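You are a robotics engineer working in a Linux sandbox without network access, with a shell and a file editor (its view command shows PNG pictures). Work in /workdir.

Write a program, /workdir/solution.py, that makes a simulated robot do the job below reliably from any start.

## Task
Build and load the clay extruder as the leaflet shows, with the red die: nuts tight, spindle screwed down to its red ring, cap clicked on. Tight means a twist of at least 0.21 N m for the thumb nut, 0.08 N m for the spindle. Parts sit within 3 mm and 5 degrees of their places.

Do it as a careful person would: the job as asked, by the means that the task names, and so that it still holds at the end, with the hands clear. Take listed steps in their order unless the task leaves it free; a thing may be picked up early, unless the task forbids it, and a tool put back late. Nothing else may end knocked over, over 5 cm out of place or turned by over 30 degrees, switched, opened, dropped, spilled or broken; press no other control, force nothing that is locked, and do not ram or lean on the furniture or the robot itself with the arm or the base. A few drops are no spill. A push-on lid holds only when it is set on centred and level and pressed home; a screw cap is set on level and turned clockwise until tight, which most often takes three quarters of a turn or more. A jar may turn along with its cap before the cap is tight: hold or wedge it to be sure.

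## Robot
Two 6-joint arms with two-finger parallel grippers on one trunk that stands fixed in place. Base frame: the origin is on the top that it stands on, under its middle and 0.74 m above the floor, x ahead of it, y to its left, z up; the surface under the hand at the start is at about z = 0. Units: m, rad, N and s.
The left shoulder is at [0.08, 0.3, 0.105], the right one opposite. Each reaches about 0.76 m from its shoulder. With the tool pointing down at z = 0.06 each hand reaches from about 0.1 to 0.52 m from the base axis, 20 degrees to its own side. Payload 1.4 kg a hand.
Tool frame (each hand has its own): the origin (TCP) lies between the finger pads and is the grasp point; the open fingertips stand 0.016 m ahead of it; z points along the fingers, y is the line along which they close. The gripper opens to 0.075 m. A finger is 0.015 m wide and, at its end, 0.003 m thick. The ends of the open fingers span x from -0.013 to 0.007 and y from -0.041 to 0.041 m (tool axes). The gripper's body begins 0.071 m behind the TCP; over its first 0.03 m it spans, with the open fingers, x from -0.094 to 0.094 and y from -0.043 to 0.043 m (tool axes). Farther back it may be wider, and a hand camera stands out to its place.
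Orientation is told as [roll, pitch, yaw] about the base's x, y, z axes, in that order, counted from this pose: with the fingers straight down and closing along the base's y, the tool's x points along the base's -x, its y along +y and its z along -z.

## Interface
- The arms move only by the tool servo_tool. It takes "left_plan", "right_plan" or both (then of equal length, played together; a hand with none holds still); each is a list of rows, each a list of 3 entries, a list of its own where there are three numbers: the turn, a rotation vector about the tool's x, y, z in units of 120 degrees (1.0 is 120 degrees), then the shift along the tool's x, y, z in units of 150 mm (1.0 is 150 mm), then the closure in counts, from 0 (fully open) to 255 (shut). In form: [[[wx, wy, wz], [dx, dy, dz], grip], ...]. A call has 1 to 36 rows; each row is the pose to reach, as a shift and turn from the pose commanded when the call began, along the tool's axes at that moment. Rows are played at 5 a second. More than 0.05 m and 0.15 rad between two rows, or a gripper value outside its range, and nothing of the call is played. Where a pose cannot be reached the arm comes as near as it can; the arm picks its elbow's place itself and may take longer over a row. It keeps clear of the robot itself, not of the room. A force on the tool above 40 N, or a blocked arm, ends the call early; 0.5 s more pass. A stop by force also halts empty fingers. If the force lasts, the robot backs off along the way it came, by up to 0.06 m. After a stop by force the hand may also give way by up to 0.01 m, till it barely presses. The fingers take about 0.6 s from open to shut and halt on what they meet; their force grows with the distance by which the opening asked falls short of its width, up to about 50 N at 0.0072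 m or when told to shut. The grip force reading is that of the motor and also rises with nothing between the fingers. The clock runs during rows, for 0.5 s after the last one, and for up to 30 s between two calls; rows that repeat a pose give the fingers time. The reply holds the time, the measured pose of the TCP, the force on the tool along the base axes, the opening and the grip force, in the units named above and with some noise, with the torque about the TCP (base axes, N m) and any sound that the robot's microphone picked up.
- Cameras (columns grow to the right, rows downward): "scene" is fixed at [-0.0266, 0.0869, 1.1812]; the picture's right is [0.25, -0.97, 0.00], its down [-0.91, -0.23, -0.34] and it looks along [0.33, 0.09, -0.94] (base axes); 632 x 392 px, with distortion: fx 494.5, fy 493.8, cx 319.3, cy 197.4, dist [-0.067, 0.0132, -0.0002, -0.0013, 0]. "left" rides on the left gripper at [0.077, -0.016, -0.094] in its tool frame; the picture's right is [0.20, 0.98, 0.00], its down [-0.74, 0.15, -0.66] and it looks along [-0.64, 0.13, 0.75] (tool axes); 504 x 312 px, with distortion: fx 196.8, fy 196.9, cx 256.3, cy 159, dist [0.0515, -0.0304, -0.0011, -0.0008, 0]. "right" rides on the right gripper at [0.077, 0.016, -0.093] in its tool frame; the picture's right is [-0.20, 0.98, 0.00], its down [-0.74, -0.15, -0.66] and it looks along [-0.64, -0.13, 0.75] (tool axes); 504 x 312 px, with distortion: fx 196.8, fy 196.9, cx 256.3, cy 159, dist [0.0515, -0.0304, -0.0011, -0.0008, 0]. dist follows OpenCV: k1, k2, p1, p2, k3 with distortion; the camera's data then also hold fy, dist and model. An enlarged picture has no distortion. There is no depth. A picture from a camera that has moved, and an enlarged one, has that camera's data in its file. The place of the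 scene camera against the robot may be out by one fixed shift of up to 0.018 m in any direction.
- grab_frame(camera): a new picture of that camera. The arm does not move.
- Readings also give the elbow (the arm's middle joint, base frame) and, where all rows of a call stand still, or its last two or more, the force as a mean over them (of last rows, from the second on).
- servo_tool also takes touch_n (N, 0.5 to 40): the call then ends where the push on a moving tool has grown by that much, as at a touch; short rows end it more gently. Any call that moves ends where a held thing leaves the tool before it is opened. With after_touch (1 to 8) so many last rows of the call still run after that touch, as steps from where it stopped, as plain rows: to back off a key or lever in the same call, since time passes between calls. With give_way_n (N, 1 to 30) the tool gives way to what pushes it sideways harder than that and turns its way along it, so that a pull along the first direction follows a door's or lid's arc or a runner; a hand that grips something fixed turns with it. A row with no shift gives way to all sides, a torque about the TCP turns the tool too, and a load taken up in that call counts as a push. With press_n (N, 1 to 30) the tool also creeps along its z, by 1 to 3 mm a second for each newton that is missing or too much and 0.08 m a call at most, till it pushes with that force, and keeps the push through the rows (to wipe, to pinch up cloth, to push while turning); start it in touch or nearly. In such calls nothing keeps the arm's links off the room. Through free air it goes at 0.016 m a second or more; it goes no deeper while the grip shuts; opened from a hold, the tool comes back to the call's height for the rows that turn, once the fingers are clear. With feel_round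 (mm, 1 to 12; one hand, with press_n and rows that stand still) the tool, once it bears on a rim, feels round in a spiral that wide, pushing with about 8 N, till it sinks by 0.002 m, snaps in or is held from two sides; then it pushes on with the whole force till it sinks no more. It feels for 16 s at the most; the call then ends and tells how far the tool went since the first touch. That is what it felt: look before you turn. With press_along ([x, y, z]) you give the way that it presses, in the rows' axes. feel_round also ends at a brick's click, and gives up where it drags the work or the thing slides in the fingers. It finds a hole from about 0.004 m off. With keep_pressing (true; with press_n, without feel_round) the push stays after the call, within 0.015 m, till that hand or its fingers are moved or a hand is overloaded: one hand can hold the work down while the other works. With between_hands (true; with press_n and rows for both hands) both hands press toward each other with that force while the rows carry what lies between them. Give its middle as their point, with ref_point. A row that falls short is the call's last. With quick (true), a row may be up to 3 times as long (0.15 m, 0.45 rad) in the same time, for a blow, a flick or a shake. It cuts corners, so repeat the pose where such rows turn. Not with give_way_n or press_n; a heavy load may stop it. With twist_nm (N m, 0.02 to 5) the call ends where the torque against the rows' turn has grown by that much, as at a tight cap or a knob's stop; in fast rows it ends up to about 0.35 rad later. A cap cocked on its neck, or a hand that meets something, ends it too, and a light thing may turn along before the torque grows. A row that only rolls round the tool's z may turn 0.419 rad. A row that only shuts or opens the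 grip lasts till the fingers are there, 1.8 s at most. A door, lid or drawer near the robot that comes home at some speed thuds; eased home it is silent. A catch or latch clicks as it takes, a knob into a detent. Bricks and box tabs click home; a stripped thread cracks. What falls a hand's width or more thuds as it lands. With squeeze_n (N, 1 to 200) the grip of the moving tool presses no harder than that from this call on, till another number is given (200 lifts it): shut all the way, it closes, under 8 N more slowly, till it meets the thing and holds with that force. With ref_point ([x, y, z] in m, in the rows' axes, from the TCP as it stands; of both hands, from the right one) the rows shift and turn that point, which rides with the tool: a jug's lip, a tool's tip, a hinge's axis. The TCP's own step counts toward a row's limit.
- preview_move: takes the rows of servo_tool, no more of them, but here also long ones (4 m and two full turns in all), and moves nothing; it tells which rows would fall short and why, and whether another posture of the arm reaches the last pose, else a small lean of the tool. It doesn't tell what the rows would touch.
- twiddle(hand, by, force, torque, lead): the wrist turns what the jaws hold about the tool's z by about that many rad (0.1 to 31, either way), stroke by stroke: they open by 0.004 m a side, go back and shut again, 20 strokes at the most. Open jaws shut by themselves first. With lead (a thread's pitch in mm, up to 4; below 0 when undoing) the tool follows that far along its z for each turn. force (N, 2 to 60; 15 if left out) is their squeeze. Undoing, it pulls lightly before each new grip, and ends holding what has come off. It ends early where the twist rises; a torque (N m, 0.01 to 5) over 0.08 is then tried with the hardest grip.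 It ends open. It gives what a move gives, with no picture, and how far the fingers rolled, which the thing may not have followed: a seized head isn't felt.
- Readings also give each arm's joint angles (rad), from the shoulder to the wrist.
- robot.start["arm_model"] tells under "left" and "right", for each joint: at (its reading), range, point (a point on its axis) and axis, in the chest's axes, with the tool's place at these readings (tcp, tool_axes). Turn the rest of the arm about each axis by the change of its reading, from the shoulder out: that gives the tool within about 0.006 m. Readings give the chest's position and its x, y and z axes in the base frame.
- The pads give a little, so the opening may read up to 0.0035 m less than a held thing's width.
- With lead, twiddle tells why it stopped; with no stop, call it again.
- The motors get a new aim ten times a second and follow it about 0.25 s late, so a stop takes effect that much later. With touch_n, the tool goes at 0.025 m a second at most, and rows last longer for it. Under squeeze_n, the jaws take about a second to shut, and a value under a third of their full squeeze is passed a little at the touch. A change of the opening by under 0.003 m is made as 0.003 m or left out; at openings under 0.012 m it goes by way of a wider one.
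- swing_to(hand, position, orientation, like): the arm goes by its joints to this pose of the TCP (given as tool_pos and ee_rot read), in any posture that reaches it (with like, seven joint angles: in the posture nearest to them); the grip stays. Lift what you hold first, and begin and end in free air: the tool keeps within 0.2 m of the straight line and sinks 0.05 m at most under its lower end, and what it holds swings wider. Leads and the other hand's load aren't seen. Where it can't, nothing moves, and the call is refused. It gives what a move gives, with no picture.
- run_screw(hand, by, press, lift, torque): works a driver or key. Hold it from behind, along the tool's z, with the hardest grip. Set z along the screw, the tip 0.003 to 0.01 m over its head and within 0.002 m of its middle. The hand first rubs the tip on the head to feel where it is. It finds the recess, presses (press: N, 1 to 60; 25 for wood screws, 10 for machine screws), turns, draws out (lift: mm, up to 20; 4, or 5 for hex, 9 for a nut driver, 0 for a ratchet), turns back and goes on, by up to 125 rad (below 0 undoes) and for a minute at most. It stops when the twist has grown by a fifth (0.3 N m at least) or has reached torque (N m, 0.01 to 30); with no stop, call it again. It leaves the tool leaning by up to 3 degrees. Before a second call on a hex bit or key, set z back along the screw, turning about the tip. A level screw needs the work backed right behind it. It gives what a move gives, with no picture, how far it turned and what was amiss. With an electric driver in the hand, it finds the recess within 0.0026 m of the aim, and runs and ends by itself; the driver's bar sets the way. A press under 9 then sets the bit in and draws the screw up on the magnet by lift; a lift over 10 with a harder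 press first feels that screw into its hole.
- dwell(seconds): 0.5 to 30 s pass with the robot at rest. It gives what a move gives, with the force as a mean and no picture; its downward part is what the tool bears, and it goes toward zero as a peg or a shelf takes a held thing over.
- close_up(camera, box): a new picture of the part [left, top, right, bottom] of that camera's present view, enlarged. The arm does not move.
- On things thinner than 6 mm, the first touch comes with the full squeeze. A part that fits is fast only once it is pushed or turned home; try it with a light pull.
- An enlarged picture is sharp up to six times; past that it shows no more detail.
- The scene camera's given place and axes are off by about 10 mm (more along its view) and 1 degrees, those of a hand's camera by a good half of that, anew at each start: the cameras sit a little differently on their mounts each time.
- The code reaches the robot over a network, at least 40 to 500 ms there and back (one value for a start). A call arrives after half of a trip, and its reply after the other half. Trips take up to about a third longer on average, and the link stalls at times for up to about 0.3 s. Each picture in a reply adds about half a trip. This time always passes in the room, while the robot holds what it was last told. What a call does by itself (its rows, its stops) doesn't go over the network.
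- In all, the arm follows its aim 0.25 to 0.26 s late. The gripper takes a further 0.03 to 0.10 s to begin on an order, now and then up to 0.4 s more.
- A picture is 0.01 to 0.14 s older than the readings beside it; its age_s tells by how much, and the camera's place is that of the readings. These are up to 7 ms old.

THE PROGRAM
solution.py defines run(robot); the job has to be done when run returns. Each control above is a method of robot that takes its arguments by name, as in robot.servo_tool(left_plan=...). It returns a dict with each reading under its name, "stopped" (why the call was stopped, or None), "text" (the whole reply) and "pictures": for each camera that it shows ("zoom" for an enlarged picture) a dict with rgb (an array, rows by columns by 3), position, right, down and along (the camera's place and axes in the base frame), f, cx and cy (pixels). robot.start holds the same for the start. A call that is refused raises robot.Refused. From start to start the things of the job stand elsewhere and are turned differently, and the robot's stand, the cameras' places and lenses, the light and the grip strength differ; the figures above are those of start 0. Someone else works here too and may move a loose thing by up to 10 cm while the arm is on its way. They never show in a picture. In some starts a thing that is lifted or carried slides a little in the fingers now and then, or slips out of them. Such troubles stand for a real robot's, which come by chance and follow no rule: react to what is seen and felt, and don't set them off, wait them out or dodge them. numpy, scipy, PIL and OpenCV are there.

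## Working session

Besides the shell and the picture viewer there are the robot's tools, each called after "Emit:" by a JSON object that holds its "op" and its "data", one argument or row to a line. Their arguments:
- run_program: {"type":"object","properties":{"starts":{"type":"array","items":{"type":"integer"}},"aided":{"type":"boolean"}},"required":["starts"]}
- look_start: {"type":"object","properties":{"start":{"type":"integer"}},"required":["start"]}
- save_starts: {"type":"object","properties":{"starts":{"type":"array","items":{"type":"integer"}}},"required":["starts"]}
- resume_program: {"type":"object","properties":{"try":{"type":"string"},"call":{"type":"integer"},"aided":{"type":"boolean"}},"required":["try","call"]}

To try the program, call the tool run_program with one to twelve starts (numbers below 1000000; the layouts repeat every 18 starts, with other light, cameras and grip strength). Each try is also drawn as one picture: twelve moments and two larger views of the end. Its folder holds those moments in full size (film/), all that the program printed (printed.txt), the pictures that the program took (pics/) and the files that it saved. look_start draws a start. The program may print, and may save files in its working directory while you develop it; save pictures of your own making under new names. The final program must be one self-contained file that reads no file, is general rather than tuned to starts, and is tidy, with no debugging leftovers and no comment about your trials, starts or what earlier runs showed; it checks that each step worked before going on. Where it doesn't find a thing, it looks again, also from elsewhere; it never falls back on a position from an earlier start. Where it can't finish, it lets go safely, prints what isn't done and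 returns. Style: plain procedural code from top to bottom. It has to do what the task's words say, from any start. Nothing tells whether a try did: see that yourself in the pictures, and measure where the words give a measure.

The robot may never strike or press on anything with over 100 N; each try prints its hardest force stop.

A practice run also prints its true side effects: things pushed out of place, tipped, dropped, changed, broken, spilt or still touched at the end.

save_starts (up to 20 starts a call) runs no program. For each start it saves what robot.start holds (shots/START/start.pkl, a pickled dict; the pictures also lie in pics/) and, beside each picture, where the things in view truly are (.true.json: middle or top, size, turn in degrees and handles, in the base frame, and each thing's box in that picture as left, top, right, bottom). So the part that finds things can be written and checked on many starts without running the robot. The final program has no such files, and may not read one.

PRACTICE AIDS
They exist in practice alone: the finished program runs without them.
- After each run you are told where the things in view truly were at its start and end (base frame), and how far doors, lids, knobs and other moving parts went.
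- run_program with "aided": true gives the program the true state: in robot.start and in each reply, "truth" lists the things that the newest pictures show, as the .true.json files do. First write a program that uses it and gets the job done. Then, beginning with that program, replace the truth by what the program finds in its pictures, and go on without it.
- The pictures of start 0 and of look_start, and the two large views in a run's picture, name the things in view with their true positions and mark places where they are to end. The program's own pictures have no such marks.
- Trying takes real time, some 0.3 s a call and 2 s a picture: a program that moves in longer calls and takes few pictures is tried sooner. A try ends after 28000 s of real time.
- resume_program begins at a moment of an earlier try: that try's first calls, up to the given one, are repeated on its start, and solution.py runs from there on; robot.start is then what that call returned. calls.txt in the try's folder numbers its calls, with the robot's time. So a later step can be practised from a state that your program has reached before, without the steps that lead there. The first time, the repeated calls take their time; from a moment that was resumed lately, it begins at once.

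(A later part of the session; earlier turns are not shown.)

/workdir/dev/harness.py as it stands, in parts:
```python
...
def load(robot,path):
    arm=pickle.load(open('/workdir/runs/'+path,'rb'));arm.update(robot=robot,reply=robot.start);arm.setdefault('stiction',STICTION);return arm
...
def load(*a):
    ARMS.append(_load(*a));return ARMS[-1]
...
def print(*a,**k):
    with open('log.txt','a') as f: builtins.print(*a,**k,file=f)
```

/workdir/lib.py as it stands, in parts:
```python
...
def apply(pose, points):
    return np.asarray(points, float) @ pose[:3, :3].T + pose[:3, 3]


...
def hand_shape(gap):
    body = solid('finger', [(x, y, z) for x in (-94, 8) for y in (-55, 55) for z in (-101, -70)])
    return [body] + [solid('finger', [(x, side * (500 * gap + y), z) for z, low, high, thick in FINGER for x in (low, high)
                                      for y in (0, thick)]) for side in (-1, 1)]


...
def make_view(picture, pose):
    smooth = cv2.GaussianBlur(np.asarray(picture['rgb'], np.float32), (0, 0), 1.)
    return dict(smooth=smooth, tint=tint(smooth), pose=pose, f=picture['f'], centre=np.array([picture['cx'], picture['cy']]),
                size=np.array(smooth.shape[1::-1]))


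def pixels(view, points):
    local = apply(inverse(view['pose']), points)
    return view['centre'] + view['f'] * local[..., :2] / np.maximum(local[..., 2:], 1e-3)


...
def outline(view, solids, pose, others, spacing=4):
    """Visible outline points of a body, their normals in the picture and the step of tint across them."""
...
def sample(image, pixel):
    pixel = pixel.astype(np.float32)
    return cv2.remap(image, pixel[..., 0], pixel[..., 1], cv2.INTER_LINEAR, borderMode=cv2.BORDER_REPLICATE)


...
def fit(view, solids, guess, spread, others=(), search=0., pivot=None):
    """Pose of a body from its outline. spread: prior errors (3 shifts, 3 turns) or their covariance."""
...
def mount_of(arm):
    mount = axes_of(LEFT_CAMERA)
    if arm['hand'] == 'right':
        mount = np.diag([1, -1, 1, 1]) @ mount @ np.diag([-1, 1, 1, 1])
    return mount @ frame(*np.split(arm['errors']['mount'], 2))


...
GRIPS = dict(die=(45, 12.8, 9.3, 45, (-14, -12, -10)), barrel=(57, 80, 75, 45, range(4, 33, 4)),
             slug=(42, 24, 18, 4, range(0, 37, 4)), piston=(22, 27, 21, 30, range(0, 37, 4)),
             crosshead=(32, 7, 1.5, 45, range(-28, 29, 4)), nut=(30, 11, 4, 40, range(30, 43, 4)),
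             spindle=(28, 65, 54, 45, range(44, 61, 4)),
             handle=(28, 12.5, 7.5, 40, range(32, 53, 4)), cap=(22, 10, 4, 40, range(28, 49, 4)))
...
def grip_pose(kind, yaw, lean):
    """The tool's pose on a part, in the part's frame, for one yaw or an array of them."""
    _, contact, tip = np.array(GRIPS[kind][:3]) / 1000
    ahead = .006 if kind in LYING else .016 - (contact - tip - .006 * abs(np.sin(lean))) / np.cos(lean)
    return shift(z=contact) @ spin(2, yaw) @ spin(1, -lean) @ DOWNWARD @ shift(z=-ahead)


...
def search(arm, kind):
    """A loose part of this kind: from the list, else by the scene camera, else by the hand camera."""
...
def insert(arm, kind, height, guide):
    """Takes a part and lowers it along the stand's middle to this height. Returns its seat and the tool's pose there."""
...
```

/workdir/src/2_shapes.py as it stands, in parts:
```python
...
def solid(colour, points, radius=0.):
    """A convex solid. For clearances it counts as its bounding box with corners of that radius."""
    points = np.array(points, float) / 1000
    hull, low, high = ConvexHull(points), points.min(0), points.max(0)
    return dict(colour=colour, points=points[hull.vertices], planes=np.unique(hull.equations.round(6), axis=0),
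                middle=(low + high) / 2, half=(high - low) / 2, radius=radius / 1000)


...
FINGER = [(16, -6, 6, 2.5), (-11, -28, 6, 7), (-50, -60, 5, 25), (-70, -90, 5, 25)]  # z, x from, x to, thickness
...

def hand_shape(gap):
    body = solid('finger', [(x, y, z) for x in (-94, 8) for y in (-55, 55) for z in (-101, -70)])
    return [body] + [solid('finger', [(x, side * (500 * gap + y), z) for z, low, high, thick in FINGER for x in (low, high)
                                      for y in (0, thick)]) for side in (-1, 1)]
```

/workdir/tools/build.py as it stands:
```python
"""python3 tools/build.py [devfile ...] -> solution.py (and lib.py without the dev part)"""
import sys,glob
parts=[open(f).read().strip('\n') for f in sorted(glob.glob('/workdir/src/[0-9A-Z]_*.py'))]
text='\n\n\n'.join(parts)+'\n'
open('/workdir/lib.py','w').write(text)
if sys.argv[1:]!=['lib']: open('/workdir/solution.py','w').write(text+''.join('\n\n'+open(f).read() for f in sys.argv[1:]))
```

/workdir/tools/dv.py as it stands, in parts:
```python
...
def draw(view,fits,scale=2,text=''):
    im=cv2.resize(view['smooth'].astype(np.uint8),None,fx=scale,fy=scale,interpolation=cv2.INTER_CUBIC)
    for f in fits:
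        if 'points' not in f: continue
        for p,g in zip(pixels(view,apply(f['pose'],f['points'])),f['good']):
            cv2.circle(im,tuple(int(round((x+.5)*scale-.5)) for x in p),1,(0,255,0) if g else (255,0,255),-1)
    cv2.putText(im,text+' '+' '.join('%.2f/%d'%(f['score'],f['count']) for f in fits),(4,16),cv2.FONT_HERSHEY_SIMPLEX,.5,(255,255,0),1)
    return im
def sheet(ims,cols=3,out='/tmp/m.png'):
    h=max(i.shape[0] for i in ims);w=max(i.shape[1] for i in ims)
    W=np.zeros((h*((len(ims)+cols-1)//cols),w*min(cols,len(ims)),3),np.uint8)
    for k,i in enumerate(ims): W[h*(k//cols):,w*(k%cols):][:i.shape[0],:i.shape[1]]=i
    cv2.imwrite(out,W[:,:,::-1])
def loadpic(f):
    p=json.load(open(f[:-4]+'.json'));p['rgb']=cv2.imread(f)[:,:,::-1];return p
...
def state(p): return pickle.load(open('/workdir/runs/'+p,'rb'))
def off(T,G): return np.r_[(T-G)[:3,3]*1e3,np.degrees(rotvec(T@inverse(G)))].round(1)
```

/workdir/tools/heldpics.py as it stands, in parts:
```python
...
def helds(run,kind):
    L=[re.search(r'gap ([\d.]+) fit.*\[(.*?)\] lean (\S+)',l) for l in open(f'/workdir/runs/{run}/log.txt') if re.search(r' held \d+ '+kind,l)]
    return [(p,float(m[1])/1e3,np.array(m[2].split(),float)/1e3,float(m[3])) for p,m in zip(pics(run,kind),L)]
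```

```bash
cd /workdir; grep -A12 "^# seat_crosshead" runs/046_start6/log.txt | cut -c1-200; python3 tools/near.py 046_start6 06 401 450 .048; echo; grep -A8 "^# load_slug 340" runs/046_start2/log.txt | cut -c1-400;  grep -A9 "^# fasten_nut 492" runs/046_start6/log.txt | cut -c1-400
```

```text
# seat_crosshead 401.7
  STOP stopped in row 4 (left hand): the force on the tool passed its limit a 416.3
  held 430 crosshead gap 31.8 fit 0.94/168 [-1.4 -0.9 15.4] lean -1.2 side -0.2 
  grasp 407 crosshead True lean 0 [120.1 120.8  -4. ] gap 31.8
  held 437 crosshead gap 31.8 fit 0.93/154 [-1.6 -0.8 15.6] lean -1.3 side -0.6 
  held 439 crosshead gap 31.8 fit 0.94/155 [-1.6 -0.7 15.7] lean -1.3 side -1.0 
  guide stand [ 3.7 -1.   0.1] 0.87/48
  lower crosshead n=4 sight [-0.9 -2.1 -4.2] [ 0.3 -0.2  8.8] >4 [-0.6 -1.   5. ] >-2 [-1.  -0.6  4.5] >-4 [-1.  -0.8  4.4] >9 [-1.4  1.4  9. ] >4 [-2.   2.2  4.4] >-2 [-2.2  2.1  3.8] >-4 [-2.1  0.2 
  inspect crosshead [ 1.3 -1.2 -2.2 -0.1 -3.2 -0.6] 0.85/93 []
# fasten_nut 492.8
  not seen spindle FORGOTTEN
  held 522 nut gap 28.3 fit 0.92/134 [-0.9 -0.4 14.6] lean 30.8 side -1.2 
  grasp 499 nut True lean 30 [482.4 197.5  -4. ] gap 28.3
402 14 [115. 137. 148.] miss [1. 1. 1.] None | 
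407 5 [123. 123.  56.] miss [-1. -2. -0.] None | 
413 3 [120. 121.  33.] miss [ 0.  0. -1.] None | crosshead 5.8@[ 5 25 14]
415 2 [119. 123.  18.] miss [ 1. -2. -5.] stopped in row 4 (left hand):  | crosshead 4.6@[-6 25 14]
417 1 [120. 123.  18.] miss [ 0. -2. -4.] None | crosshead 4.8@[-16  27   0]
418 1 [120. 123.  18.] miss [ 0. -2. -5.] None | crosshead 4.8@[-16  27   0]
420 1 [119. 123.  18.] miss [ 1. -2. -5.] None | crosshead 4.8@[-16  27   0]
421 1 [119. 123.  18.] miss [ 1. -2. -5.] None | crosshead 4.8@[-16  27   0]
423 1 [120. 123.  18.] miss [ 0. -2. -5.] None | crosshead 4.8@[-16  27   0]
424 1 [119. 123.  18.] miss [ 1. -2. -5.] None | crosshead 4.8@[-16  27   0]
426 1 [120. 123.  18.] miss [ 0. -2. -5.] None | crosshead 4.8@[-16  27   0]
429 3 [119. 125.  42.] miss [ 1. -3.  1.] None | crosshead 6.1@[-6 25 14]
430 19 [371. 310. 222.] miss [-1.  1.  2.] None | stand 9.8@[-16  27   0]
437 1 [370. 311. 224.] miss [0. 0. 1.] None | 
439 1 [373. 310. 221.] miss [1. 0. 1.] None | 
441 1 [373. 310. 221.] miss [1. 0. 0.] None | 
442 1 [375. 310. 221.] miss [-1.  0.  0.] None | 
444 1 [373. 310. 221.] miss [1. 0. 0.] None | 
445 1 [375. 310. 221.] miss [-1.  1.  0.] None | 
446 1 [375. 310. 221.] miss [-1.  1.  0.] None | 
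448 1 [375. 310. 221.] miss [-1.  0.  0.] None | 
449 2 [374. 309. 217.] miss [ 1.  1. -1.] None | 

# load_slug 340.1
  held 373 slug gap 41.8 fit 0.62/110 [0.8 0.8 6.1] lean 10.0 side 0.1 
  grasp 344 slug True lean 12 [491.  200.4  -4. ] gap 41.8
  held 379 slug gap 41.8 fit 0.90/136 [0.8 0.7 5.8] lean 11.4 side 0.4 
  held 381 slug gap 41.8 fit 0.93/143 [0.7 0.8 5.6] lean 12.4 side 0.7 
  guide stand [-0.9  0.8 -0.9] 0.71/167
  lower slug n=19 sight [-2.7  0.8  3.8] [ 0.4  0.6 17. ] >12 [1.4 0.4 9.5] >5 [0.5 0.2 4.4] >-2 [0.3 0.4 4.2] >-4 [0.5 0.4 4. ] >19 [-1.7  0.2 19.2] >12 [-0.6  0.3 10.1] >5 [0.  0.1 4.5] >-2 [-0.2  0.1  4.2] >-4 [0.1 1.4 3.8] >19 [ 1.   0.3 18.3] >12 [ 2.5  0.3 12.1] >5 [0.9 0.3 4. ] >-2 [0.6 0.2 3.7] >-4 [0.8 0.4 3.4] >19 [ 0.2 -0.7 18.5] >12 [ 1.4 -0.3 10.7] >5 [ 0.7 -0.5  4.1] >-2 [ 0.5 -0.5  
  at lower < lower < insert < load_slug t 675.9
Setback: the slug does not go in.
# fasten_nut 492.8
  not seen spindle FORGOTTEN
  held 522 nut gap 28.3 fit 0.92/134 [-0.9 -0.4 14.6] lean 30.8 side -1.2 
  grasp 499 nut True lean 30 [482.4 197.5  -4. ] gap 28.3
  held 526 nut gap 28.3 fit 0.93/138 [-0.7 -0.5 14.3] lean 31.0 side -1.1 
  held 528 nut gap 28.3 fit 0.89/132 [-0.6 -0.5 14.2] lean 30.9 side -1.1 
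  guide crosshead [0. 0. 0.] 0.45/121
  lower nut n=19 sight [-5.1  3.7  5. ] [-0.1 -0.6 11. ] >5 [-1.2 -0.5  5. ] >-2 [-1.4 -0.7  4.8] >-4 [-1.1 -0.8  4.8] >11 [-0.9 -1.5 10.7] >5 [-2.  -1.7  5.3] >-2 [-2.2 -1.4  5.1] >-4 [-2.2 -1.3  4.8] >11 [ 0.6  1.7 11.6] >5 [-1.1  1.5  5. ] >-2 [-1.4  1.8  4.7] >-4 [-1.3  2.3  4.8] >11 [ 1.  -0.3 10.7] >5 [-0.4 -0.5  5. ] >-2 [-0.6 -1.4  4.9] >-4 [-0.5 -0.5  4.6] >11 [-1.8  0.2 10.9] >5 [-3.   0
  at lower < lower < start_thread < screw_in < fasten_nut t 753.9
Setback: the nut does not go in.
```

```bash
cd /workdir; python3 tools/near.py 046_start4 03 298 345 .075; python3 tools/near.py 046_start6 12 2389 2425 .075;  python3 tools/near.py 046_start0 12 2143 2165 .075; grep -n "swing_to" runs/046_start4/calls.txt | head; grep -h "^  lower \(nut\|spindle\)" runs/046_*/log.txt | cut -c1-50
```

```text
298 8 [ 160. -346.  147.] miss [ 0. -0.  3.] None | stand 4.3@[-16 -40   0]
306 6 [ 163. -348.  147.] miss [-0.  4.  3.] None | FOOT 7.2@[ -4 -47 -37]
310 9 [ 171. -345.   88.] miss [  2.   2. -16.] out of reach | FOOT -3.8@[ -8 -50 -50]
314 7 [ 161. -344.  149.] miss [1. 0. 0.] None | FOOT 9.6@[ -4 -47 -37]
321 10 [ 164. -342.  146.] miss [-1. -1.  3.] None | 
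326 11 [ 168. -351.   91.] miss [  1.  -4. -18.] out of reach | FOOT -4.5@[ -8  50 -50]
331 9 [ 161. -344.  148.] miss [1. 1. 1.] None | FOOT 12.0@[ -4  47 -37]
335 5 [ 170. -346.   71.] miss [-0.  2.  1.] None | 
340 3 [ 171. -347.   49.] miss [ 1. -1.  1.] None | FOOT 7.8@[  83   17 -102]
342 2 [ 171. -349.   32.] miss [ 2. -0.  1.] None | FOOT -0.2@[  62    0 -108]
343 1 [ 174. -351.   33.] miss [-2.  1. -1.] None | FOOT 0.9@[  62    0 -108]
345 1 [ 170. -349.   32.] miss [ 3. -1.  0.] None | FOOT -0.2@[  62    0 -108]
2389 6 [168. 234. 146.] miss [ 1. -1.  1.] None | 
2394 10 [156. 216.  81.] miss [  8.  -6. -28.] out of reach | FOOT 1.6@[ -8  50 -62]
2397 7 [167. 236. 148.] miss [-0.  0. -1.] None | 
2401 12 [164. 214.  97.] miss [  1.  -3. -43.] out of reach | FOOT 1.8@[ -8  50 -62]
2405 14 [167. 237. 146.] miss [ 0. -0.  1.] None | 
2410 10 [181. 254.  71.] miss [  8.  -3. -17.] out of reach | FOOT 0.9@[ -8 -50 -62]
2414 9 [166. 235. 148.] miss [ 0.  1. -0.] None | FOOT 8.3@[ -8 -50 -50]
2418 15 [168. 207.  54.] miss [ 1. -2. -0.] None | 
2144 8 [162. 211. 152.] miss [ 2. -1. -2.] None | 
2154 10 [168. 210. 149.] miss [1. 0. 1.] None | FOOT 0.6@[ -8 -50 -62]
2158 9 [156. 194.  54.] miss [-4.  3.  0.] None | FOOT 1.6@[ -8  50 -62]
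1:1 0.8 s swing_to
2:2 1.6 s swing_to
200:200 314.3 s swing_to
213:213 330.6 s swing_to
461:461 881.6 s swing_to
475:475 925.4 s swing_to
480:480 939.8 s swing_to
493:493 983.5 s swing_to
498:498 992.9 s swing_to
503:503 1005.0 s swing_to
  lower nut n=2 sight [-1.4  0.2 -0.1] [ 0.7  0.  
  lower nut n=1 sight [ 0.4  0.1 -0.2] [ 0.2 -0.2 
  lower spindle n=1 sight [ 0.5  0.5 -0.1] [-0.2 -
  lower nut n=3 sight [ 1.8 -0.5 -1.8] [-0.1  0.1 
  lower nut n=1 sight [ 1.3 -0.  -1.6] [ 0.4  0.4 
  lower spindle n=1 sight [ 1.5  0.1 -1. ] [-0.3  
  lower nut n=1 sight [ 1.4 -0.1 -1. ] [1.  0.1 8.
  lower nut n=3 sight [ 1.9 -0.1 -1.2] [-0.2 -0.3 
  lower nut n=1 sight [ 0.5  0.4 -0.5] [-0.2 -0.2 
  lower nut n=1 sight [-0.6 -0.6 -1.4] [-0.5 -0.2 
  lower spindle n=1 sight [-0.   0.5  0.2] [-0.3 -
  lower nut n=1 sight [ 0.2  0.9 -1.3] [-0.2 -0.6 
  lower nut n=3 sight [ 1.8  0.9 -2. ] [-0.1 -0.5 
  lower spindle n=1 sight [ 2.5  0.6 -0.7] [0.5 0.
  lower nut n=19 sight [-5.1  3.7  5. ] [-0.1 -0.6
  lower nut n=7 sight [ 2.8  0.1 -1.8] [-0.6 -0.4 
  lower nut n=3 sight [ 1.9 -0.5 -2.9] [-0.4  0.2 
  lower spindle n=1 sight [ 2.1 -1.4 -1.1] [-0.2 -
  lower nut n=1 sight [ 0.3  0.8 -0.2] [-0.3  0.2 
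  lower nut n=3 sight [ 1.1  1.3 -1. ] [ 0.8 -0.9 
  lower spindle n=1 sight [ 0.4  0.4 -1.3] [0.2 0.
  lower nut n=3 sight [ 1.2  1.2 -1.1] [-0.4 -0.3 
  lower nut n=3 sight [ 1.1  0.1 -1.6] [-0.1 -0.2 
  lower spindle n=1 sight [ 1.5 -0.7 -0.7] [ 0.5 -
```

```bash
cd /workdir; cat tools/heldpics.py; cat > /tmp/a.py <<'EOF'
import sys;sys.path.insert(0,'tools')
from dv import *
import re
for s in (0,1,2,3,4,6,7,8):
    arm=state(f'046_start{s}/state_01.pkl');e=arm['errors']
    print(s,'mount',e['mount'][:3]*1e3,e['mount'][3:]*1e3,'off',e['offset']*1e3,'base',e['base'][[2,3,4]]*1e3,'sag',e['sag']*1e3)
    L=open(f'runs/046_start{s}/log.txt').read().splitlines();o=[]
    for a,b in zip(L,L[1:]):
        if b.startswith('  grasp') and 'True' in b and a.startswith('  held'):
            kind=b.split()[2];lean=np.radians(float(b.split()[5]));z=float(re.search(r'\[(.*?)\]',b).group(1).split()[2]);c=np.array(re.search(r'\[(.*?)\]',a).group(1).split(),float)
            if kind=='spindle': continue
            nom=apply(inverse(grip_pose(kind,0,lean)),[0,0,GRIPS[kind][1]/1000])*1e3
            d=c-nom;o.append('%s %.1f/(%.1f %.1f %.1f)'%(kind[:3],z,*d))
    print('    ',' '.join(o))
EOF
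python3 /tmp/a.py
```

```text
import sys,re,os;sys.path.insert(0,'tools')
from dv import *
def pics(run,tag):
    raw=sorted(glob.glob(f'/workdir/runs/{run}/pics/*zoom*.png'));small=None;out=[]
    fs=sorted(glob.glob(f'/workdir/runs/{run}/fit_[0-9][0-9][0-9]_{tag}.png'))
    if not fs: return []
    small=np.array([cv2.resize(cv2.imread(f),(32,20),interpolation=cv2.INTER_AREA) for f in raw],float)
    for f in fs:
        d=abs(small-cv2.resize(cv2.imread(f),(32,20),interpolation=cv2.INTER_AREA)).mean((1,2,3));out.append(raw[d.argmin()])
    return out
def helds(run,kind):
    L=[re.search(r'gap ([\d.]+) fit.*\[(.*?)\] lean (\S+)',l) for l in open(f'/workdir/runs/{run}/log.txt') if re.search(r' held \d+ '+kind,l)]
    return [(p,float(m[1])/1e3,np.array(m[2].split(),float)/1e3,float(m[3])) for p,m in zip(pics(run,kind),L)]
0 mount [0.43 3.97 1.2 ] [-4.15  5.23  6.49] off [ -0.     5.89   3.41   5.74 -32.64 -38.48] base [ -0.     1.92 -20.72] sag [ 0.69  2.05  5.94 11.78]
     die 1.2/(0.6 -0.1 1.1) die 1.9/(-0.8 -0.2 -0.6) die 1.4/(-1.2 -0.1 -0.9) bar -1.4/(-1.4 -0.2 -1.5) slu -0.8/(0.3 -0.1 -1.1) slu -1.4/(3.1 -0.1 -0.3) pis -0.0/(-5.0 -0.2 -2.7) cro 0.2/(1.1 -0.2 -0.2) nut -0.1/(-1.6 0.0 -2.6) nut -0.1/(0.4 0.0 -1.4) han -1.1/(-0.4 -0.1 -0.2) han -0.6/(0.4 0.1 -1.6) cap -0.6/(2.7 0.1 -0.9)
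1 mount [ 3.47  5.38 -3.62] [ 1.1   1.61 -0.31] off [ -0.    -3.19  -2.32  44.59 -12.44  22.23] base [ -2.28  -2.66 -14.44] sag [ 1.9   2.02  6.94 12.89]
     die -3.7/(0.6 0.4 1.4) die -1.1/(0.3 0.6 -0.3) bar -3.7/(-0.9 0.2 0.7) slu -4.0/(-1.0 0.6 1.5) slu -4.0/(1.2 0.8 0.2) pis -3.3/(-0.0 0.6 0.2) cro -2.4/(-0.7 0.2 0.1) nut -0.1/(0.9 0.4 -0.2) nut -0.3/(-1.0 0.4 -0.7) nut -2.3/(2.4 0.4 -0.9) han -1.3/(-5.3 -1.8 0.9) han -4.0/(0.4 0.3 -1.1) cap 0.2/(1.2 0.4 -1.2)
2 mount [ -4.05   2.41 -13.11] [6.74 3.41 4.12] off [ -0.02   9.59 -13.06 -29.2    8.47  -8.76] base [  0.78   0.68 -18.56] sag [ 0.29  2.01  6.38 18.17]
     die -0.3/(-1.1 0.7 1.8) bar -2.6/(-0.9 0.5 -0.7) slu -2.3/(1.6 0.7 -0.9) slu -4.0/(0.8 0.8 -5.0) slu -2.7/(0.4 0.8 -2.6) pis -1.5/(-3.3 0.8 -0.7) cro -2.8/(-3.1 1.2 2.3) nut -1.6/(-0.9 0.8 -1.1) nut -1.2/(-1.3 0.8 -0.9)
3 mount [7.64 6.54 8.24] [-0.79  5.16  3.71] off [ -0.    -5.29  -3.11  -5.33 -23.23  -6.29] base [  0.03   0.48 -11.3 ] sag [ 0.81  2.15  9.66 13.65]
     die 1.3/(-0.3 0.7 0.2) bar -1.6/(-0.8 0.3 -1.2) slu -1.0/(0.6 0.8 0.3) slu -1.3/(-0.4 0.7 -1.5) pis -0.2/(0.7 0.7 2.0) cro 0.3/(-0.6 0.7 -0.4) nut -0.1/(0.6 0.4 -0.3) nut 0.7/(-0.0 0.5 0.3) han -1.0/(-0.0 1.0 3.7) han -1.2/(1.4 0.5 -0.2) han 0.2/(-0.0 0.3 -0.4) cap -1.4/(0.7 0.5 -0.3)
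4 mount [-4.32 -3.15  3.62] [ 9.99 -3.37 -1.39] off [  0.    13.57  -8.01 -55.74   1.48 -16.21] base [  4.04   0.44 -20.51] sag [ 0.9   2.87  5.33 12.95]
     die -0.3/(-2.8 0.7 3.2) die -1.1/(-1.4 0.9 2.3) bar -4.0/(0.5 0.5 0.9) slu -2.0/(1.4 0.9 -0.9) slu -3.9/(1.4 0.9 -1.3) pis -4.0/(-0.3 1.1 0.6) cro -4.0/(-2.8 0.5 1.4) nut -3.9/(-0.1 0.7 -0.3) nut -2.5/(-0.6 0.7 0.1) han -2.8/(-2.2 -0.6 -0.3) han -1.4/(1.1 0.7 -1.6) cap -3.7/(-0.7 0.7 -0.2)
6 mount [ 1.01 -7.51  4.74] [-10.72  12.43  12.06] off [  0.02   9.49   4.04 -73.47  45.7  -25.16] base [  6.45  -6.04 -28.6 ] sag [ 2.16  1.65  5.48 20.42]
     die -3.6/(-2.7 -0.6 5.8) bar -4.0/(-0.6 -1.0 3.4) slu -4.0/(-0.4 -0.6 6.6) slu -3.9/(-4.1 -0.6 6.0) pis -4.0/(-0.4 -0.6 4.6) cro -4.0/(-1.4 -0.9 4.9) nut -4.0/(-0.9 -0.4 3.2) nut -3.0/(-0.1 -0.6 3.8) nut -4.0/(-0.3 -0.5 3.0) han -3.0/(1.5 -0.8 -0.6) han -4.0/(-2.3 -0.5 7.2) cap -2.6/(-0.9 -0.5 2.5)
7 mount [-5.02 -2.14 -9.62] [9.55 8.82 6.98] off [ -0.01   6.52 -19.07  67.11  11.19  29.72] base [ -5.13  -2.42 -16.47] sag [ 0.96  1.98  6.97 13.21]
     die 1.2/(0.8 0.2 1.1) bar -1.0/(-1.4 0.2 0.9) slu -1.7/(0.8 0.1 -0.4) slu -1.1/(1.9 -0.0 1.8) pis -1.5/(0.7 0.3 0.2) cro -1.8/(-1.8 0.8 1.6) nut -1.7/(-0.0 0.4 -0.9) nut -1.1/(-0.3 0.3 0.3) han -1.4/(-0.3 0.0 -0.3) han -1.9/(0.4 0.4 -0.6) cap -2.2/(1.0 0.3 -1.5)
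8 mount [  3.35   0.34 -10.29] [-6.29  0.72  0.85] off [ -0.02   4.17  -7.33  51.48  -1.33 -13.96] base [ -1.99   8.25 -18.86] sag [ 1.02  2.96  7.1  17.42]
     die 0.2/(0.2 0.7 0.4) bar -3.0/(-1.0 0.6 -0.6) slu -1.8/(-0.1 0.8 -1.3) slu -1.9/(2.5 0.5 -1.1) pis -0.6/(1.5 0.8 1.3) cro -2.4/(-0.2 0.7 1.2) nut -2.2/(-0.2 1.0 -0.7) nut -3.7/(-0.0 1.0 0.4) han -1.2/(-0.1 0.6 -1.1) han -2.9/(-0.5 0.6 1.2) han -4.0/(-0.4 0.8 -1.2) cap -2.0/(0.7 0.8 -1.6)
```

```bash
cd /workdir; ls runs/046_start6/pics | sed -n '1,400p' | awk 'NR%12==0' | tr '\n' ' '; cat runs/046_start6/pics/$(ls runs/046_start6/pics | grep json | sed -n 60p); grep -n close_up runs/046_start6/calls.txt | head -3;  cat > /tmp/a.py <<'EOF'
import sys;sys.path.insert(0,'tools')
from dv import *
for s in (6,):
    fs=sorted(glob.glob(f'runs/046_start{s}/pics/*zoom*.png'))
    full=[f for f in fs if json.load(open(f[:-4]+'.json'))['f']<260]
    print(len(fs),len(full),[ (f[-14:-9],round(json.load(open(f[:-4]+'.json'))['f'])) for f in full])
    print(cv2.imread(full[0]).shape)
EOF
python3 /tmp/a.py
```

```text
012_zoom.png 018_zoom.png 025_zoom.png 031_zoom.png 038_zoom.png 050_zoom.png 076_zoom.png 099_zoom.png 115_zoom.png 1174_zoom.png 1196_zoom.png 1221_zoom.png 1247_zoom.png 1272_zoom.png 137_zoom.png 155_zoom.png 163_zoom.png 179_zoom.png 203_zoom.png 235_zoom.png 250_zoom.png 281_zoom.png 304_zoom.png 365_zoom.png 374_zoom.png 394_zoom.png 564_zoom.png 587_zoom.png 786_zoom.png 809_zoom.png 932_zoom.png 939_zoom.png 962_zoom.png {"position": [0.1503, 0.2721, 0.1494], "right": [-0.6226, 0.7821, -0.025], "down": [0.5713, 0.4762, 0.6684], "along": [0.5347, 0.4019, -0.7433], "f": 331.3, "cx": 249.5, "cy": 248.7, "age_s": 0.038}7:7 19.6 s close_up
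8:8 20.7 s close_up
9:9 21.1 s close_up
212 42 [('s/057', 196), ('s/062', 186), ('s/066', 208), ('s/070', 236), ('s/083', 186), ('s/087', 191), ('s/092', 178), ('s/096', 192), ('s/099', 245), ('/1000', 217), ('s/110', 216), ('s/115', 178), ('/1163', 202), ('/1171', 178), ('/1196', 178), ('/1211', 251), ('/1236', 178), ('/1242', 178), ('/1248', 178), ('/1254', 178), ('/1275', 249), ('s/151', 178), ('s/156', 178), ('s/165', 178), ('s/200', 178), ('s/236', 178), ('s/270', 178), ('s/304', 178), ('s/321', 253), ('s/323', 252), ('s/325', 253), ('s/365', 244), ('s/372', 178), ('s/395', 251), ('s/562', 178), ('s/588', 255), ('s/785', 178), ('s/812', 250), ('s/930', 178), ('s/945', 178), ('s/963', 178), ('s/979', 178)]
(313, 504, 3)
```

```bash
cd /workdir; cat > /tmp/a.py <<'EOF'
import sys;sys.path.insert(0,'tools')
from dv import *
ims=[]
for s in (6,0,2,3):
    arm=state(f'046_start{s}/state_01.pkl')
    fs=sorted(glob.glob(f'runs/046_start{s}/pics/*zoom*.png'),key=lambda f:int(f.split('/')[-1].split('_')[0]))
    J={f:json.load(open(f[:-4]+'.json')) for f in fs};hand=[f for f in fs if J[f]['position'][2]<.8];f0=min(J[f]['f'] for f in hand)
    full=[f for f in hand if J[f]['f']<f0+.5]
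    p=loadpic(full[1]);v=make_view(p,mount_of(arm));shape=hand_shape(.075)[1:]
    pts,n,st=outline(v,shape,np.eye(4),[])
    ims.append(draw(v,[dict(pose=np.eye(4),points=pts,good=np.ones(len(pts),bool),score=0,count=0)],1.5,str(s)))
sheet(ims,2)
EOF
python3 /tmp/a.py
```

```text
(no output)
```

View /tmp/m.png

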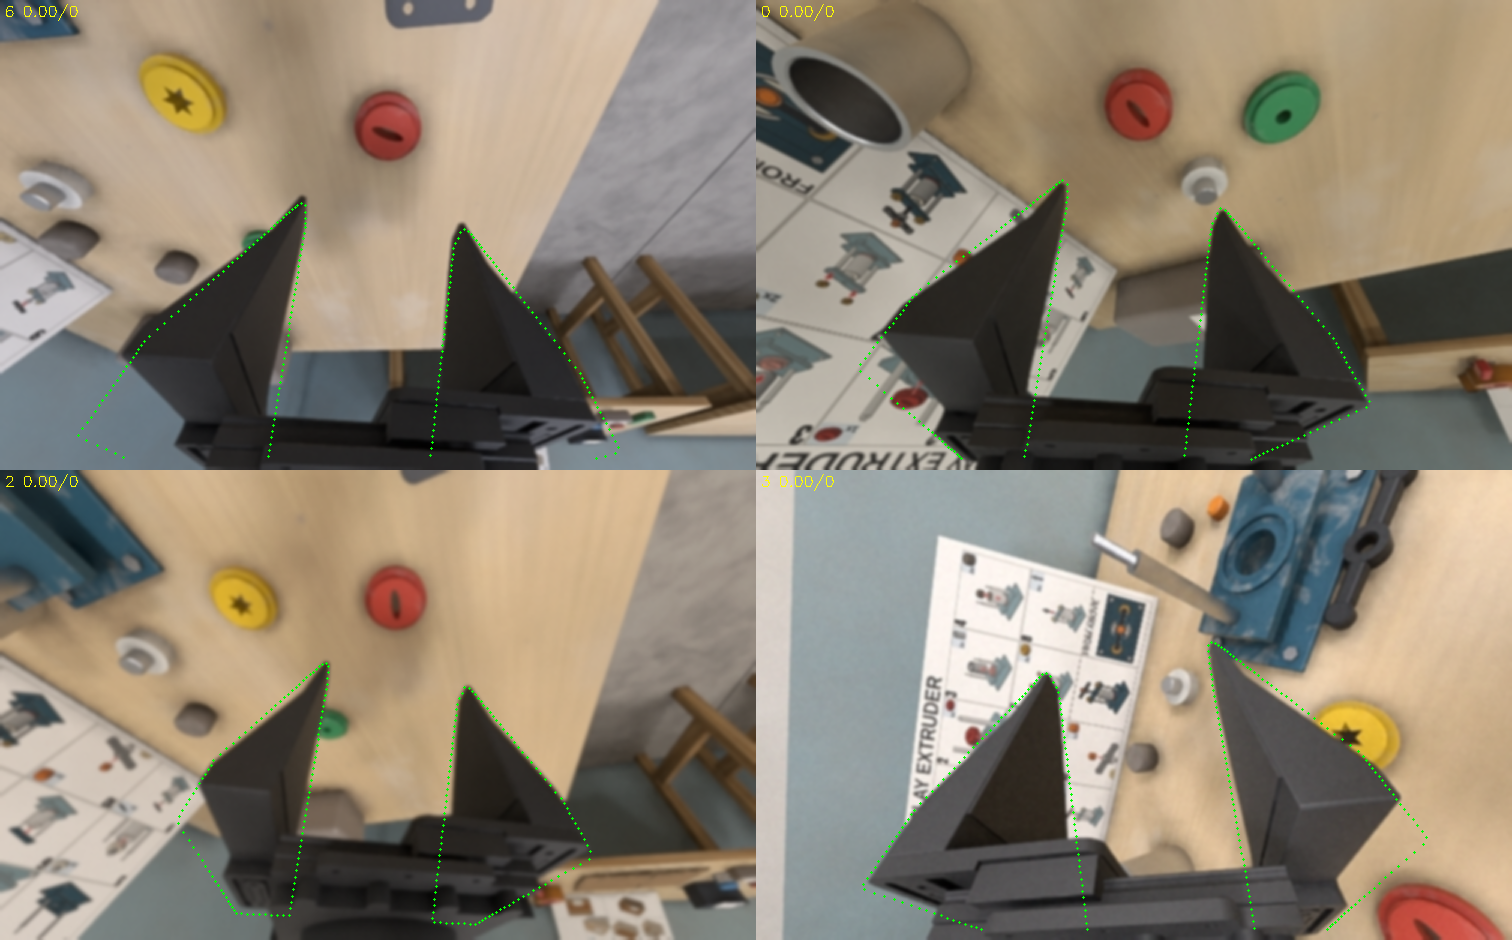

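```bash
cd /workdir; cat > tools/fing.py <<'EOF'
import sys;sys.path.insert(0,'tools')
from dv import *
import lib
def fulls(run):
    fs=sorted(glob.glob(f'runs/{run}/pics/*zoom*.png'),key=lambda f:int(f.split('/')[-1].split('_')[0]))
    J={f:json.load(open(f[:-4]+'.json')) for f in fs};hand=[f for f in fs if J[f]['position'][2]<.8];f0=min(J[f]['f'] for f in hand)
    return [f for f in hand if J[f]['f']<f0+.5]
def ffit(arm,f,cut=-.035):
    p=loadpic(f);M=mount_of(arm);v=make_view(p,M)
    row=int(pixels(v,np.array([[.006,y,cut] for y in(-.0375,.0375)]))[:,1].mean());p['rgb']=p['rgb'][:row];v=make_view(p,M)
    r=fit(v,hand_shape(.075)[1:],np.eye(4),[.005]*3+[.004]*3,search=.004,pivot=np.zeros(3))
    r=fit(dict(v,lenient=.6),hand_shape(.075)[1:],r['pose'],[.005]*3+[.004]*3,pivot=np.zeros(3))
    return v,r
if __name__=='__main__':
  for run in [f'046_start{s}' for s in (0,1,2,3,4,6,7,8)]+[f'045_start{s}' for s in (1,3,5,6,7,8)]:
    arm=state(f'{run}/state_01.pkl');R=[]
    for f in fulls(run)[:14]:
        v,r=ffit(arm,f)
        if r['score']>.6 and norm(r['pose'][:3,3])<.009: R.append(np.r_[off(r['pose'],np.eye(4)),r['score']])
    R=np.array(R);print(run,len(R),np.median(R,0),R.std(0)[:3],'mount',arm['errors']['mount'][:3]*1e3,arm['errors']['base'][2]*1e3)
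EOF
python3 tools/fing.py
```

```text
046_start0 14 [-1.45 -0.1  -4.15  0.    0.    0.    0.8 ] [0.17 0.07 0.44] mount [0.43 3.97 1.2 ] -0.0007064597002783601
046_start1 13 [-1.6  0.1 -3.7 -0.1  0.   0.   0.8] [0.16 0.05 0.43] mount [ 3.47  5.38 -3.62] -2.279317100564048
046_start2 14 [-1.2   0.5  -2.75  0.1   0.    0.    0.81] [0.22 0.12 0.87] mount [ -4.05   2.41 -13.11] 0.7777030302917902
046_start3 13 [-1.1   0.2  -3.1  -0.1   0.    0.    0.76] [0.08 0.06 0.39] mount [7.64 6.54 8.24] 0.028582211417920306
046_start4 14 [-0.85  0.7  -1.45  0.    0.    0.    0.82] [0.18 0.08 0.5 ] mount [-4.32 -3.15  3.62] 4.041621668824664
046_start6 13 [-1.   -1.2   2.   -0.1   0.    0.    0.79] [0.34 0.12 0.36] mount [ 1.01 -7.51  4.74] 6.449823574727599
046_start7 13 [-1.4   0.   -2.5   0.1   0.    0.    0.82] [0.31 0.3  1.1 ] mount [-5.02 -2.14 -9.62] -5.126623550038102
046_start8 14 [-1.9   0.5  -3.35  0.    0.    0.    0.83] [0.52 0.12 1.31] mount [  3.35   0.34 -10.29] -1.9914415010047077
045_start1 13 [-1.4  0.  -4.2 -0.1  0.   0.1  0.8] [0.2  0.11 0.5 ] mount [ 3.37  5.53 -4.11] -3.5273825940002563
045_start3 14 [-1.6   0.2  -2.5  -0.1   0.    0.1   0.75] [0.2  0.07 0.53] mount [7.84 6.43 9.04] 0.6584783498470799
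045_start5 14 [-1.8  -0.9  -2.05  0.    0.    0.    0.84] [0.21 0.06 0.42] mount [-0.07  1.13 -7.44] 1.6679288223512863
045_start6 13 [-1.7   1.4  -3.5   0.    0.    0.    0.83] [0.2  0.06 0.44] mount [ 4.11 -2.98  0.67] 1.8895486946847948
045_start7 14 [-1.75  0.25 -3.25  0.1   0.    0.    0.81] [0.37 0.25 0.95] mount [-4.77 -1.55 -9.79] -4.048363819919284
045_start8 13 [-1.4   0.6  -3.1   0.    0.    0.    0.82] [0.17 0.09 0.53] mount [  3.84   0.07 -10.04] -1.9709654487941342
```

```bash
cd /workdir; cat > /tmp/a.py <<'EOF'
import sys;sys.path.insert(0,'tools')
from fing import *
ims=[]
for run in ('046_start0','046_start3','046_start6'):
    arm=state(f'{run}/state_01.pkl')
    fs=sorted(glob.glob(f'runs/{run}/pics/*zoom*.png'))
    for f in fulls(run)[2:3]:
        v,r=ffit(arm,f);c=pixels(v,np.array([[0,0,0.]]))[0].astype(int)
        im=draw(v,[r],4,run);ims.append(im[4*(c[1]-40):,4*(c[0]-110):4*(c[0]+110)])
        pts,n,st=outline(v,hand_shape(.075)[1:],np.eye(4),[])
        im=draw(v,[dict(pose=np.eye(4),points=pts,good=np.ones(len(pts),bool),score=0,count=0)],4);ims.append(im[4*(c[1]-40):,4*(c[0]-110):4*(c[0]+110)])
sheet(ims,2)
EOF
python3 /tmp/a.py
```

```text
(no output)
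```

View /tmp/m.png

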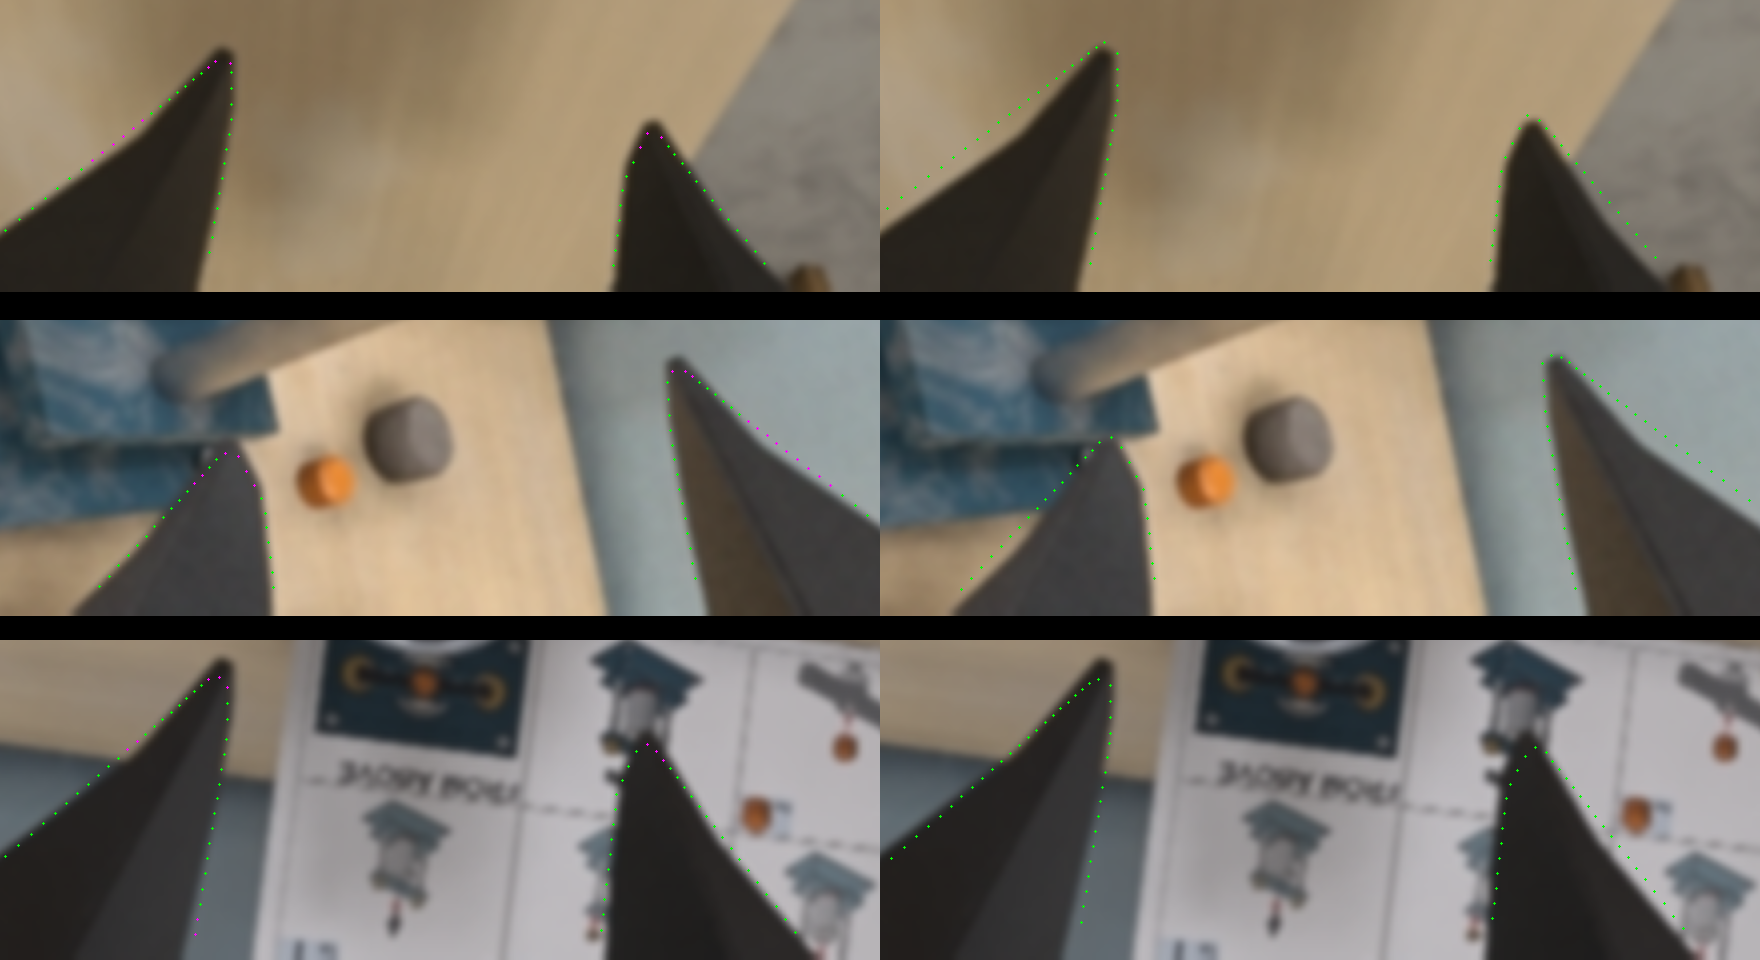

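```bash
cd /workdir; cat > /tmp/e.py <<'EOF'
import sys; sys.path.insert(0,'tools'); from sub import sub
sub('src/2_shapes.py','''def hand_shape(gap):
    body = solid('finger', [(x, y, z) for x in (-94, 8) for y in (-55, 55) for z in (-101, -70)])
    return [body] + [solid('finger', [(x, side * (500 * gap + y), z) for z, low, high, thick in FINGER for x in (low, high)
                                      for y in (0, thick)]) for side in (-1, 1)]''','''def hand_shape(gap):
    body = solid('finger', [(x, y, z) for x in (-94, 8) for y in (-55, 55) for z in (-101, -70)])
    return [body] + [solid('finger', [(x, side * (500 * gap + y), z) for z, low, high, thick in section for x in (low, high)
                                      for y in (0, thick)]) for side in (-1, 1) for section in (FINGER[:2], FINGER[1:])]''')
EOF
python3 /tmp/e.py; python3 tools/build.py lib; python3 tools/fing.py; python3 /tmp/a.py
```

```text
046_start0 14 [ 0.5 -0.2 -2.1  0.   0.   0.   1. ] [0.11 0.03 0.2 ] mount [0.43 3.97 1.2 ] -0.0007064597002783601
046_start1 13 [ 0.4  0.2 -1.8 -0.1  0.   0.   1. ] [0.12 0.05 0.2 ] mount [ 3.47  5.38 -3.62] -2.279317100564048
046_start2 14 [ 0.8   0.3  -0.2   0.1   0.    0.    0.98] [0.15 0.07 0.29] mount [ -4.05   2.41 -13.11] 0.7777030302917902
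046_start3 13 [ 0.5   0.4  -1.2  -0.1   0.    0.1   0.98] [0.06 0.05 0.08] mount [7.64 6.54 8.24] 0.028582211417920306
046_start4 14 [1.1  0.7  0.7  0.   0.   0.   0.99] [0.06 0.03 0.16] mount [-4.32 -3.15  3.62] 4.041621668824664
046_start6 13 [ 0.9  -1.2   4.5  -0.2   0.    0.1   0.99] [0.14 0.07 0.31] mount [ 1.01 -7.51  4.74] 6.449823574727599
046_start7 13 [ 0.9 -0.2 -0.4  0.   0.   0.   1. ] [0.15 0.06 0.25] mount [-5.02 -2.14 -9.62] -5.126623550038102
046_start8 14 [ 0.5   0.4  -1.45  0.    0.    0.    0.98] [0.34 0.03 0.67] mount [  3.35   0.34 -10.29] -1.9914415010047077
045_start1 13 [ 0.6  0.1 -2.3 -0.1  0.   0.   1. ] [0.1  0.05 0.17] mount [ 3.37  5.53 -4.11] -3.5273825940002563
045_start3 14 [ 0.1   0.4  -0.5  -0.1   0.    0.1   0.99] [0.15 0.05 0.23] mount [7.84 6.43 9.04] 0.6584783498470799
045_start5 14 [ 0.4  -0.8   0.25  0.05  0.    0.    0.98] [0.16 0.05 0.23] mount [-0.07  1.13 -7.44] 1.6679288223512863
045_start6 13 [ 0.5  1.4 -1.  -0.1  0.   0.   1. ] [0.17 0.06 0.24] mount [ 4.11 -2.98  0.67] 1.8895486946847948
045_start7 14 [ 0.5   0.1  -1.05  0.1   0.    0.    0.97] [0.22 0.08 0.29] mount [-4.77 -1.55 -9.79] -4.048363819919284
045_start8 13 [ 0.7   0.5  -0.8   0.1   0.    0.    0.98] [0.17 0.04 0.28] mount [  3.84   0.07 -10.04] -1.9709654487941342
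```

```bash
cd /workdir; cat > /tmp/b.py <<'EOF'
import sys;sys.path.insert(0,'tools')
from fing import *
from heldpics import *
for run in ('046_start0','046_start6','046_start2','046_start4'):
    arm=state(f'{run}/state_01.pkl')
    f,gap,c,lean=helds(run,'cap' if run[-1]!='2' else 'nut')[0]
    p=loadpic(f);v=make_view(p,mount_of(arm))
    r=fit(v,hand_shape(gap)[1:],np.eye(4),[.005]*3+[.004]*3,search=.004,pivot=np.zeros(3))
    flat=pixels(v,apply(r['pose'],r['points']));g=r['good']&(abs(r['points'][:,1])>gap/2+.002)
    o=np.arange(-16,17,2.);line=r['seen'][g][:,None]+o[:,None]*r['normals'][g][:,None]
    P=np.median(sample(np.float32(p['rgb']),line).mean(-1),0);print(run,round(p['f']),g.sum(),P.round())
    for gam in (1,2.2):
        Q=(P/255)**gam;Q=(Q-Q[:3].mean())/(Q[-3:].mean()-Q[:3].mean());print('   ',gam,np.diff(Q).round(2)[3:-3],'half at %.2f'%np.interp(.5,Q,o))
EOF
python3 /tmp/b.py
```

```text
046_start0 1005 90 [ 27.  27.  27.  27.  29.  30.  33.  35.  83. 134. 131. 132. 133. 133. 133. 133. 134.]
    1 [ 0.02  0.01  0.03  0.03  0.44  0.48 -0.03  0.01  0.01  0.  ] half at -0.10
    2.2 [ 0.01  0.    0.01  0.01  0.3   0.68 -0.05  0.02  0.01  0.  ] half at 0.51
046_start6 1036 71 [ 29.  29.  29.  29.  29.  30.  31.  35.  96. 163. 159. 160. 160. 160. 160. 160. 160.]
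    1 [ 0.    0.    0.01  0.03  0.46  0.51 -0.03  0.    0.   -0.  ] half at -0.03
    2.2 [ 0.    0.    0.    0.01  0.29  0.73 -0.05  0.    0.01 -0.  ] half at 0.53
046_start2 1118 97 [ 33.  33.  33.  33.  33.  33.  33.  36.  82. 134. 137. 137. 137. 137. 138. 137. 136.]
    1 [ 0.   -0.   -0.    0.03  0.44  0.5   0.03 -0.    0.   -0.  ] half at 0.11
    2.2 [ 0.   -0.   -0.    0.01  0.28  0.66  0.05 -0.01  0.01 -0.  ] half at 0.62
046_start4 1026 101 [ 35.  35.  35.  35.  35.  35.  37.  40.  73. 111. 108. 110. 109. 109. 110. 110. 110.]
    1 [ 0.    0.    0.02  0.05  0.44  0.5  -0.03  0.02 -0.   -0.01] half at -0.06
    2.2 [ 0.    0.    0.01  0.02  0.32  0.66 -0.05  0.03 -0.01 -0.01] half at 0.43
```

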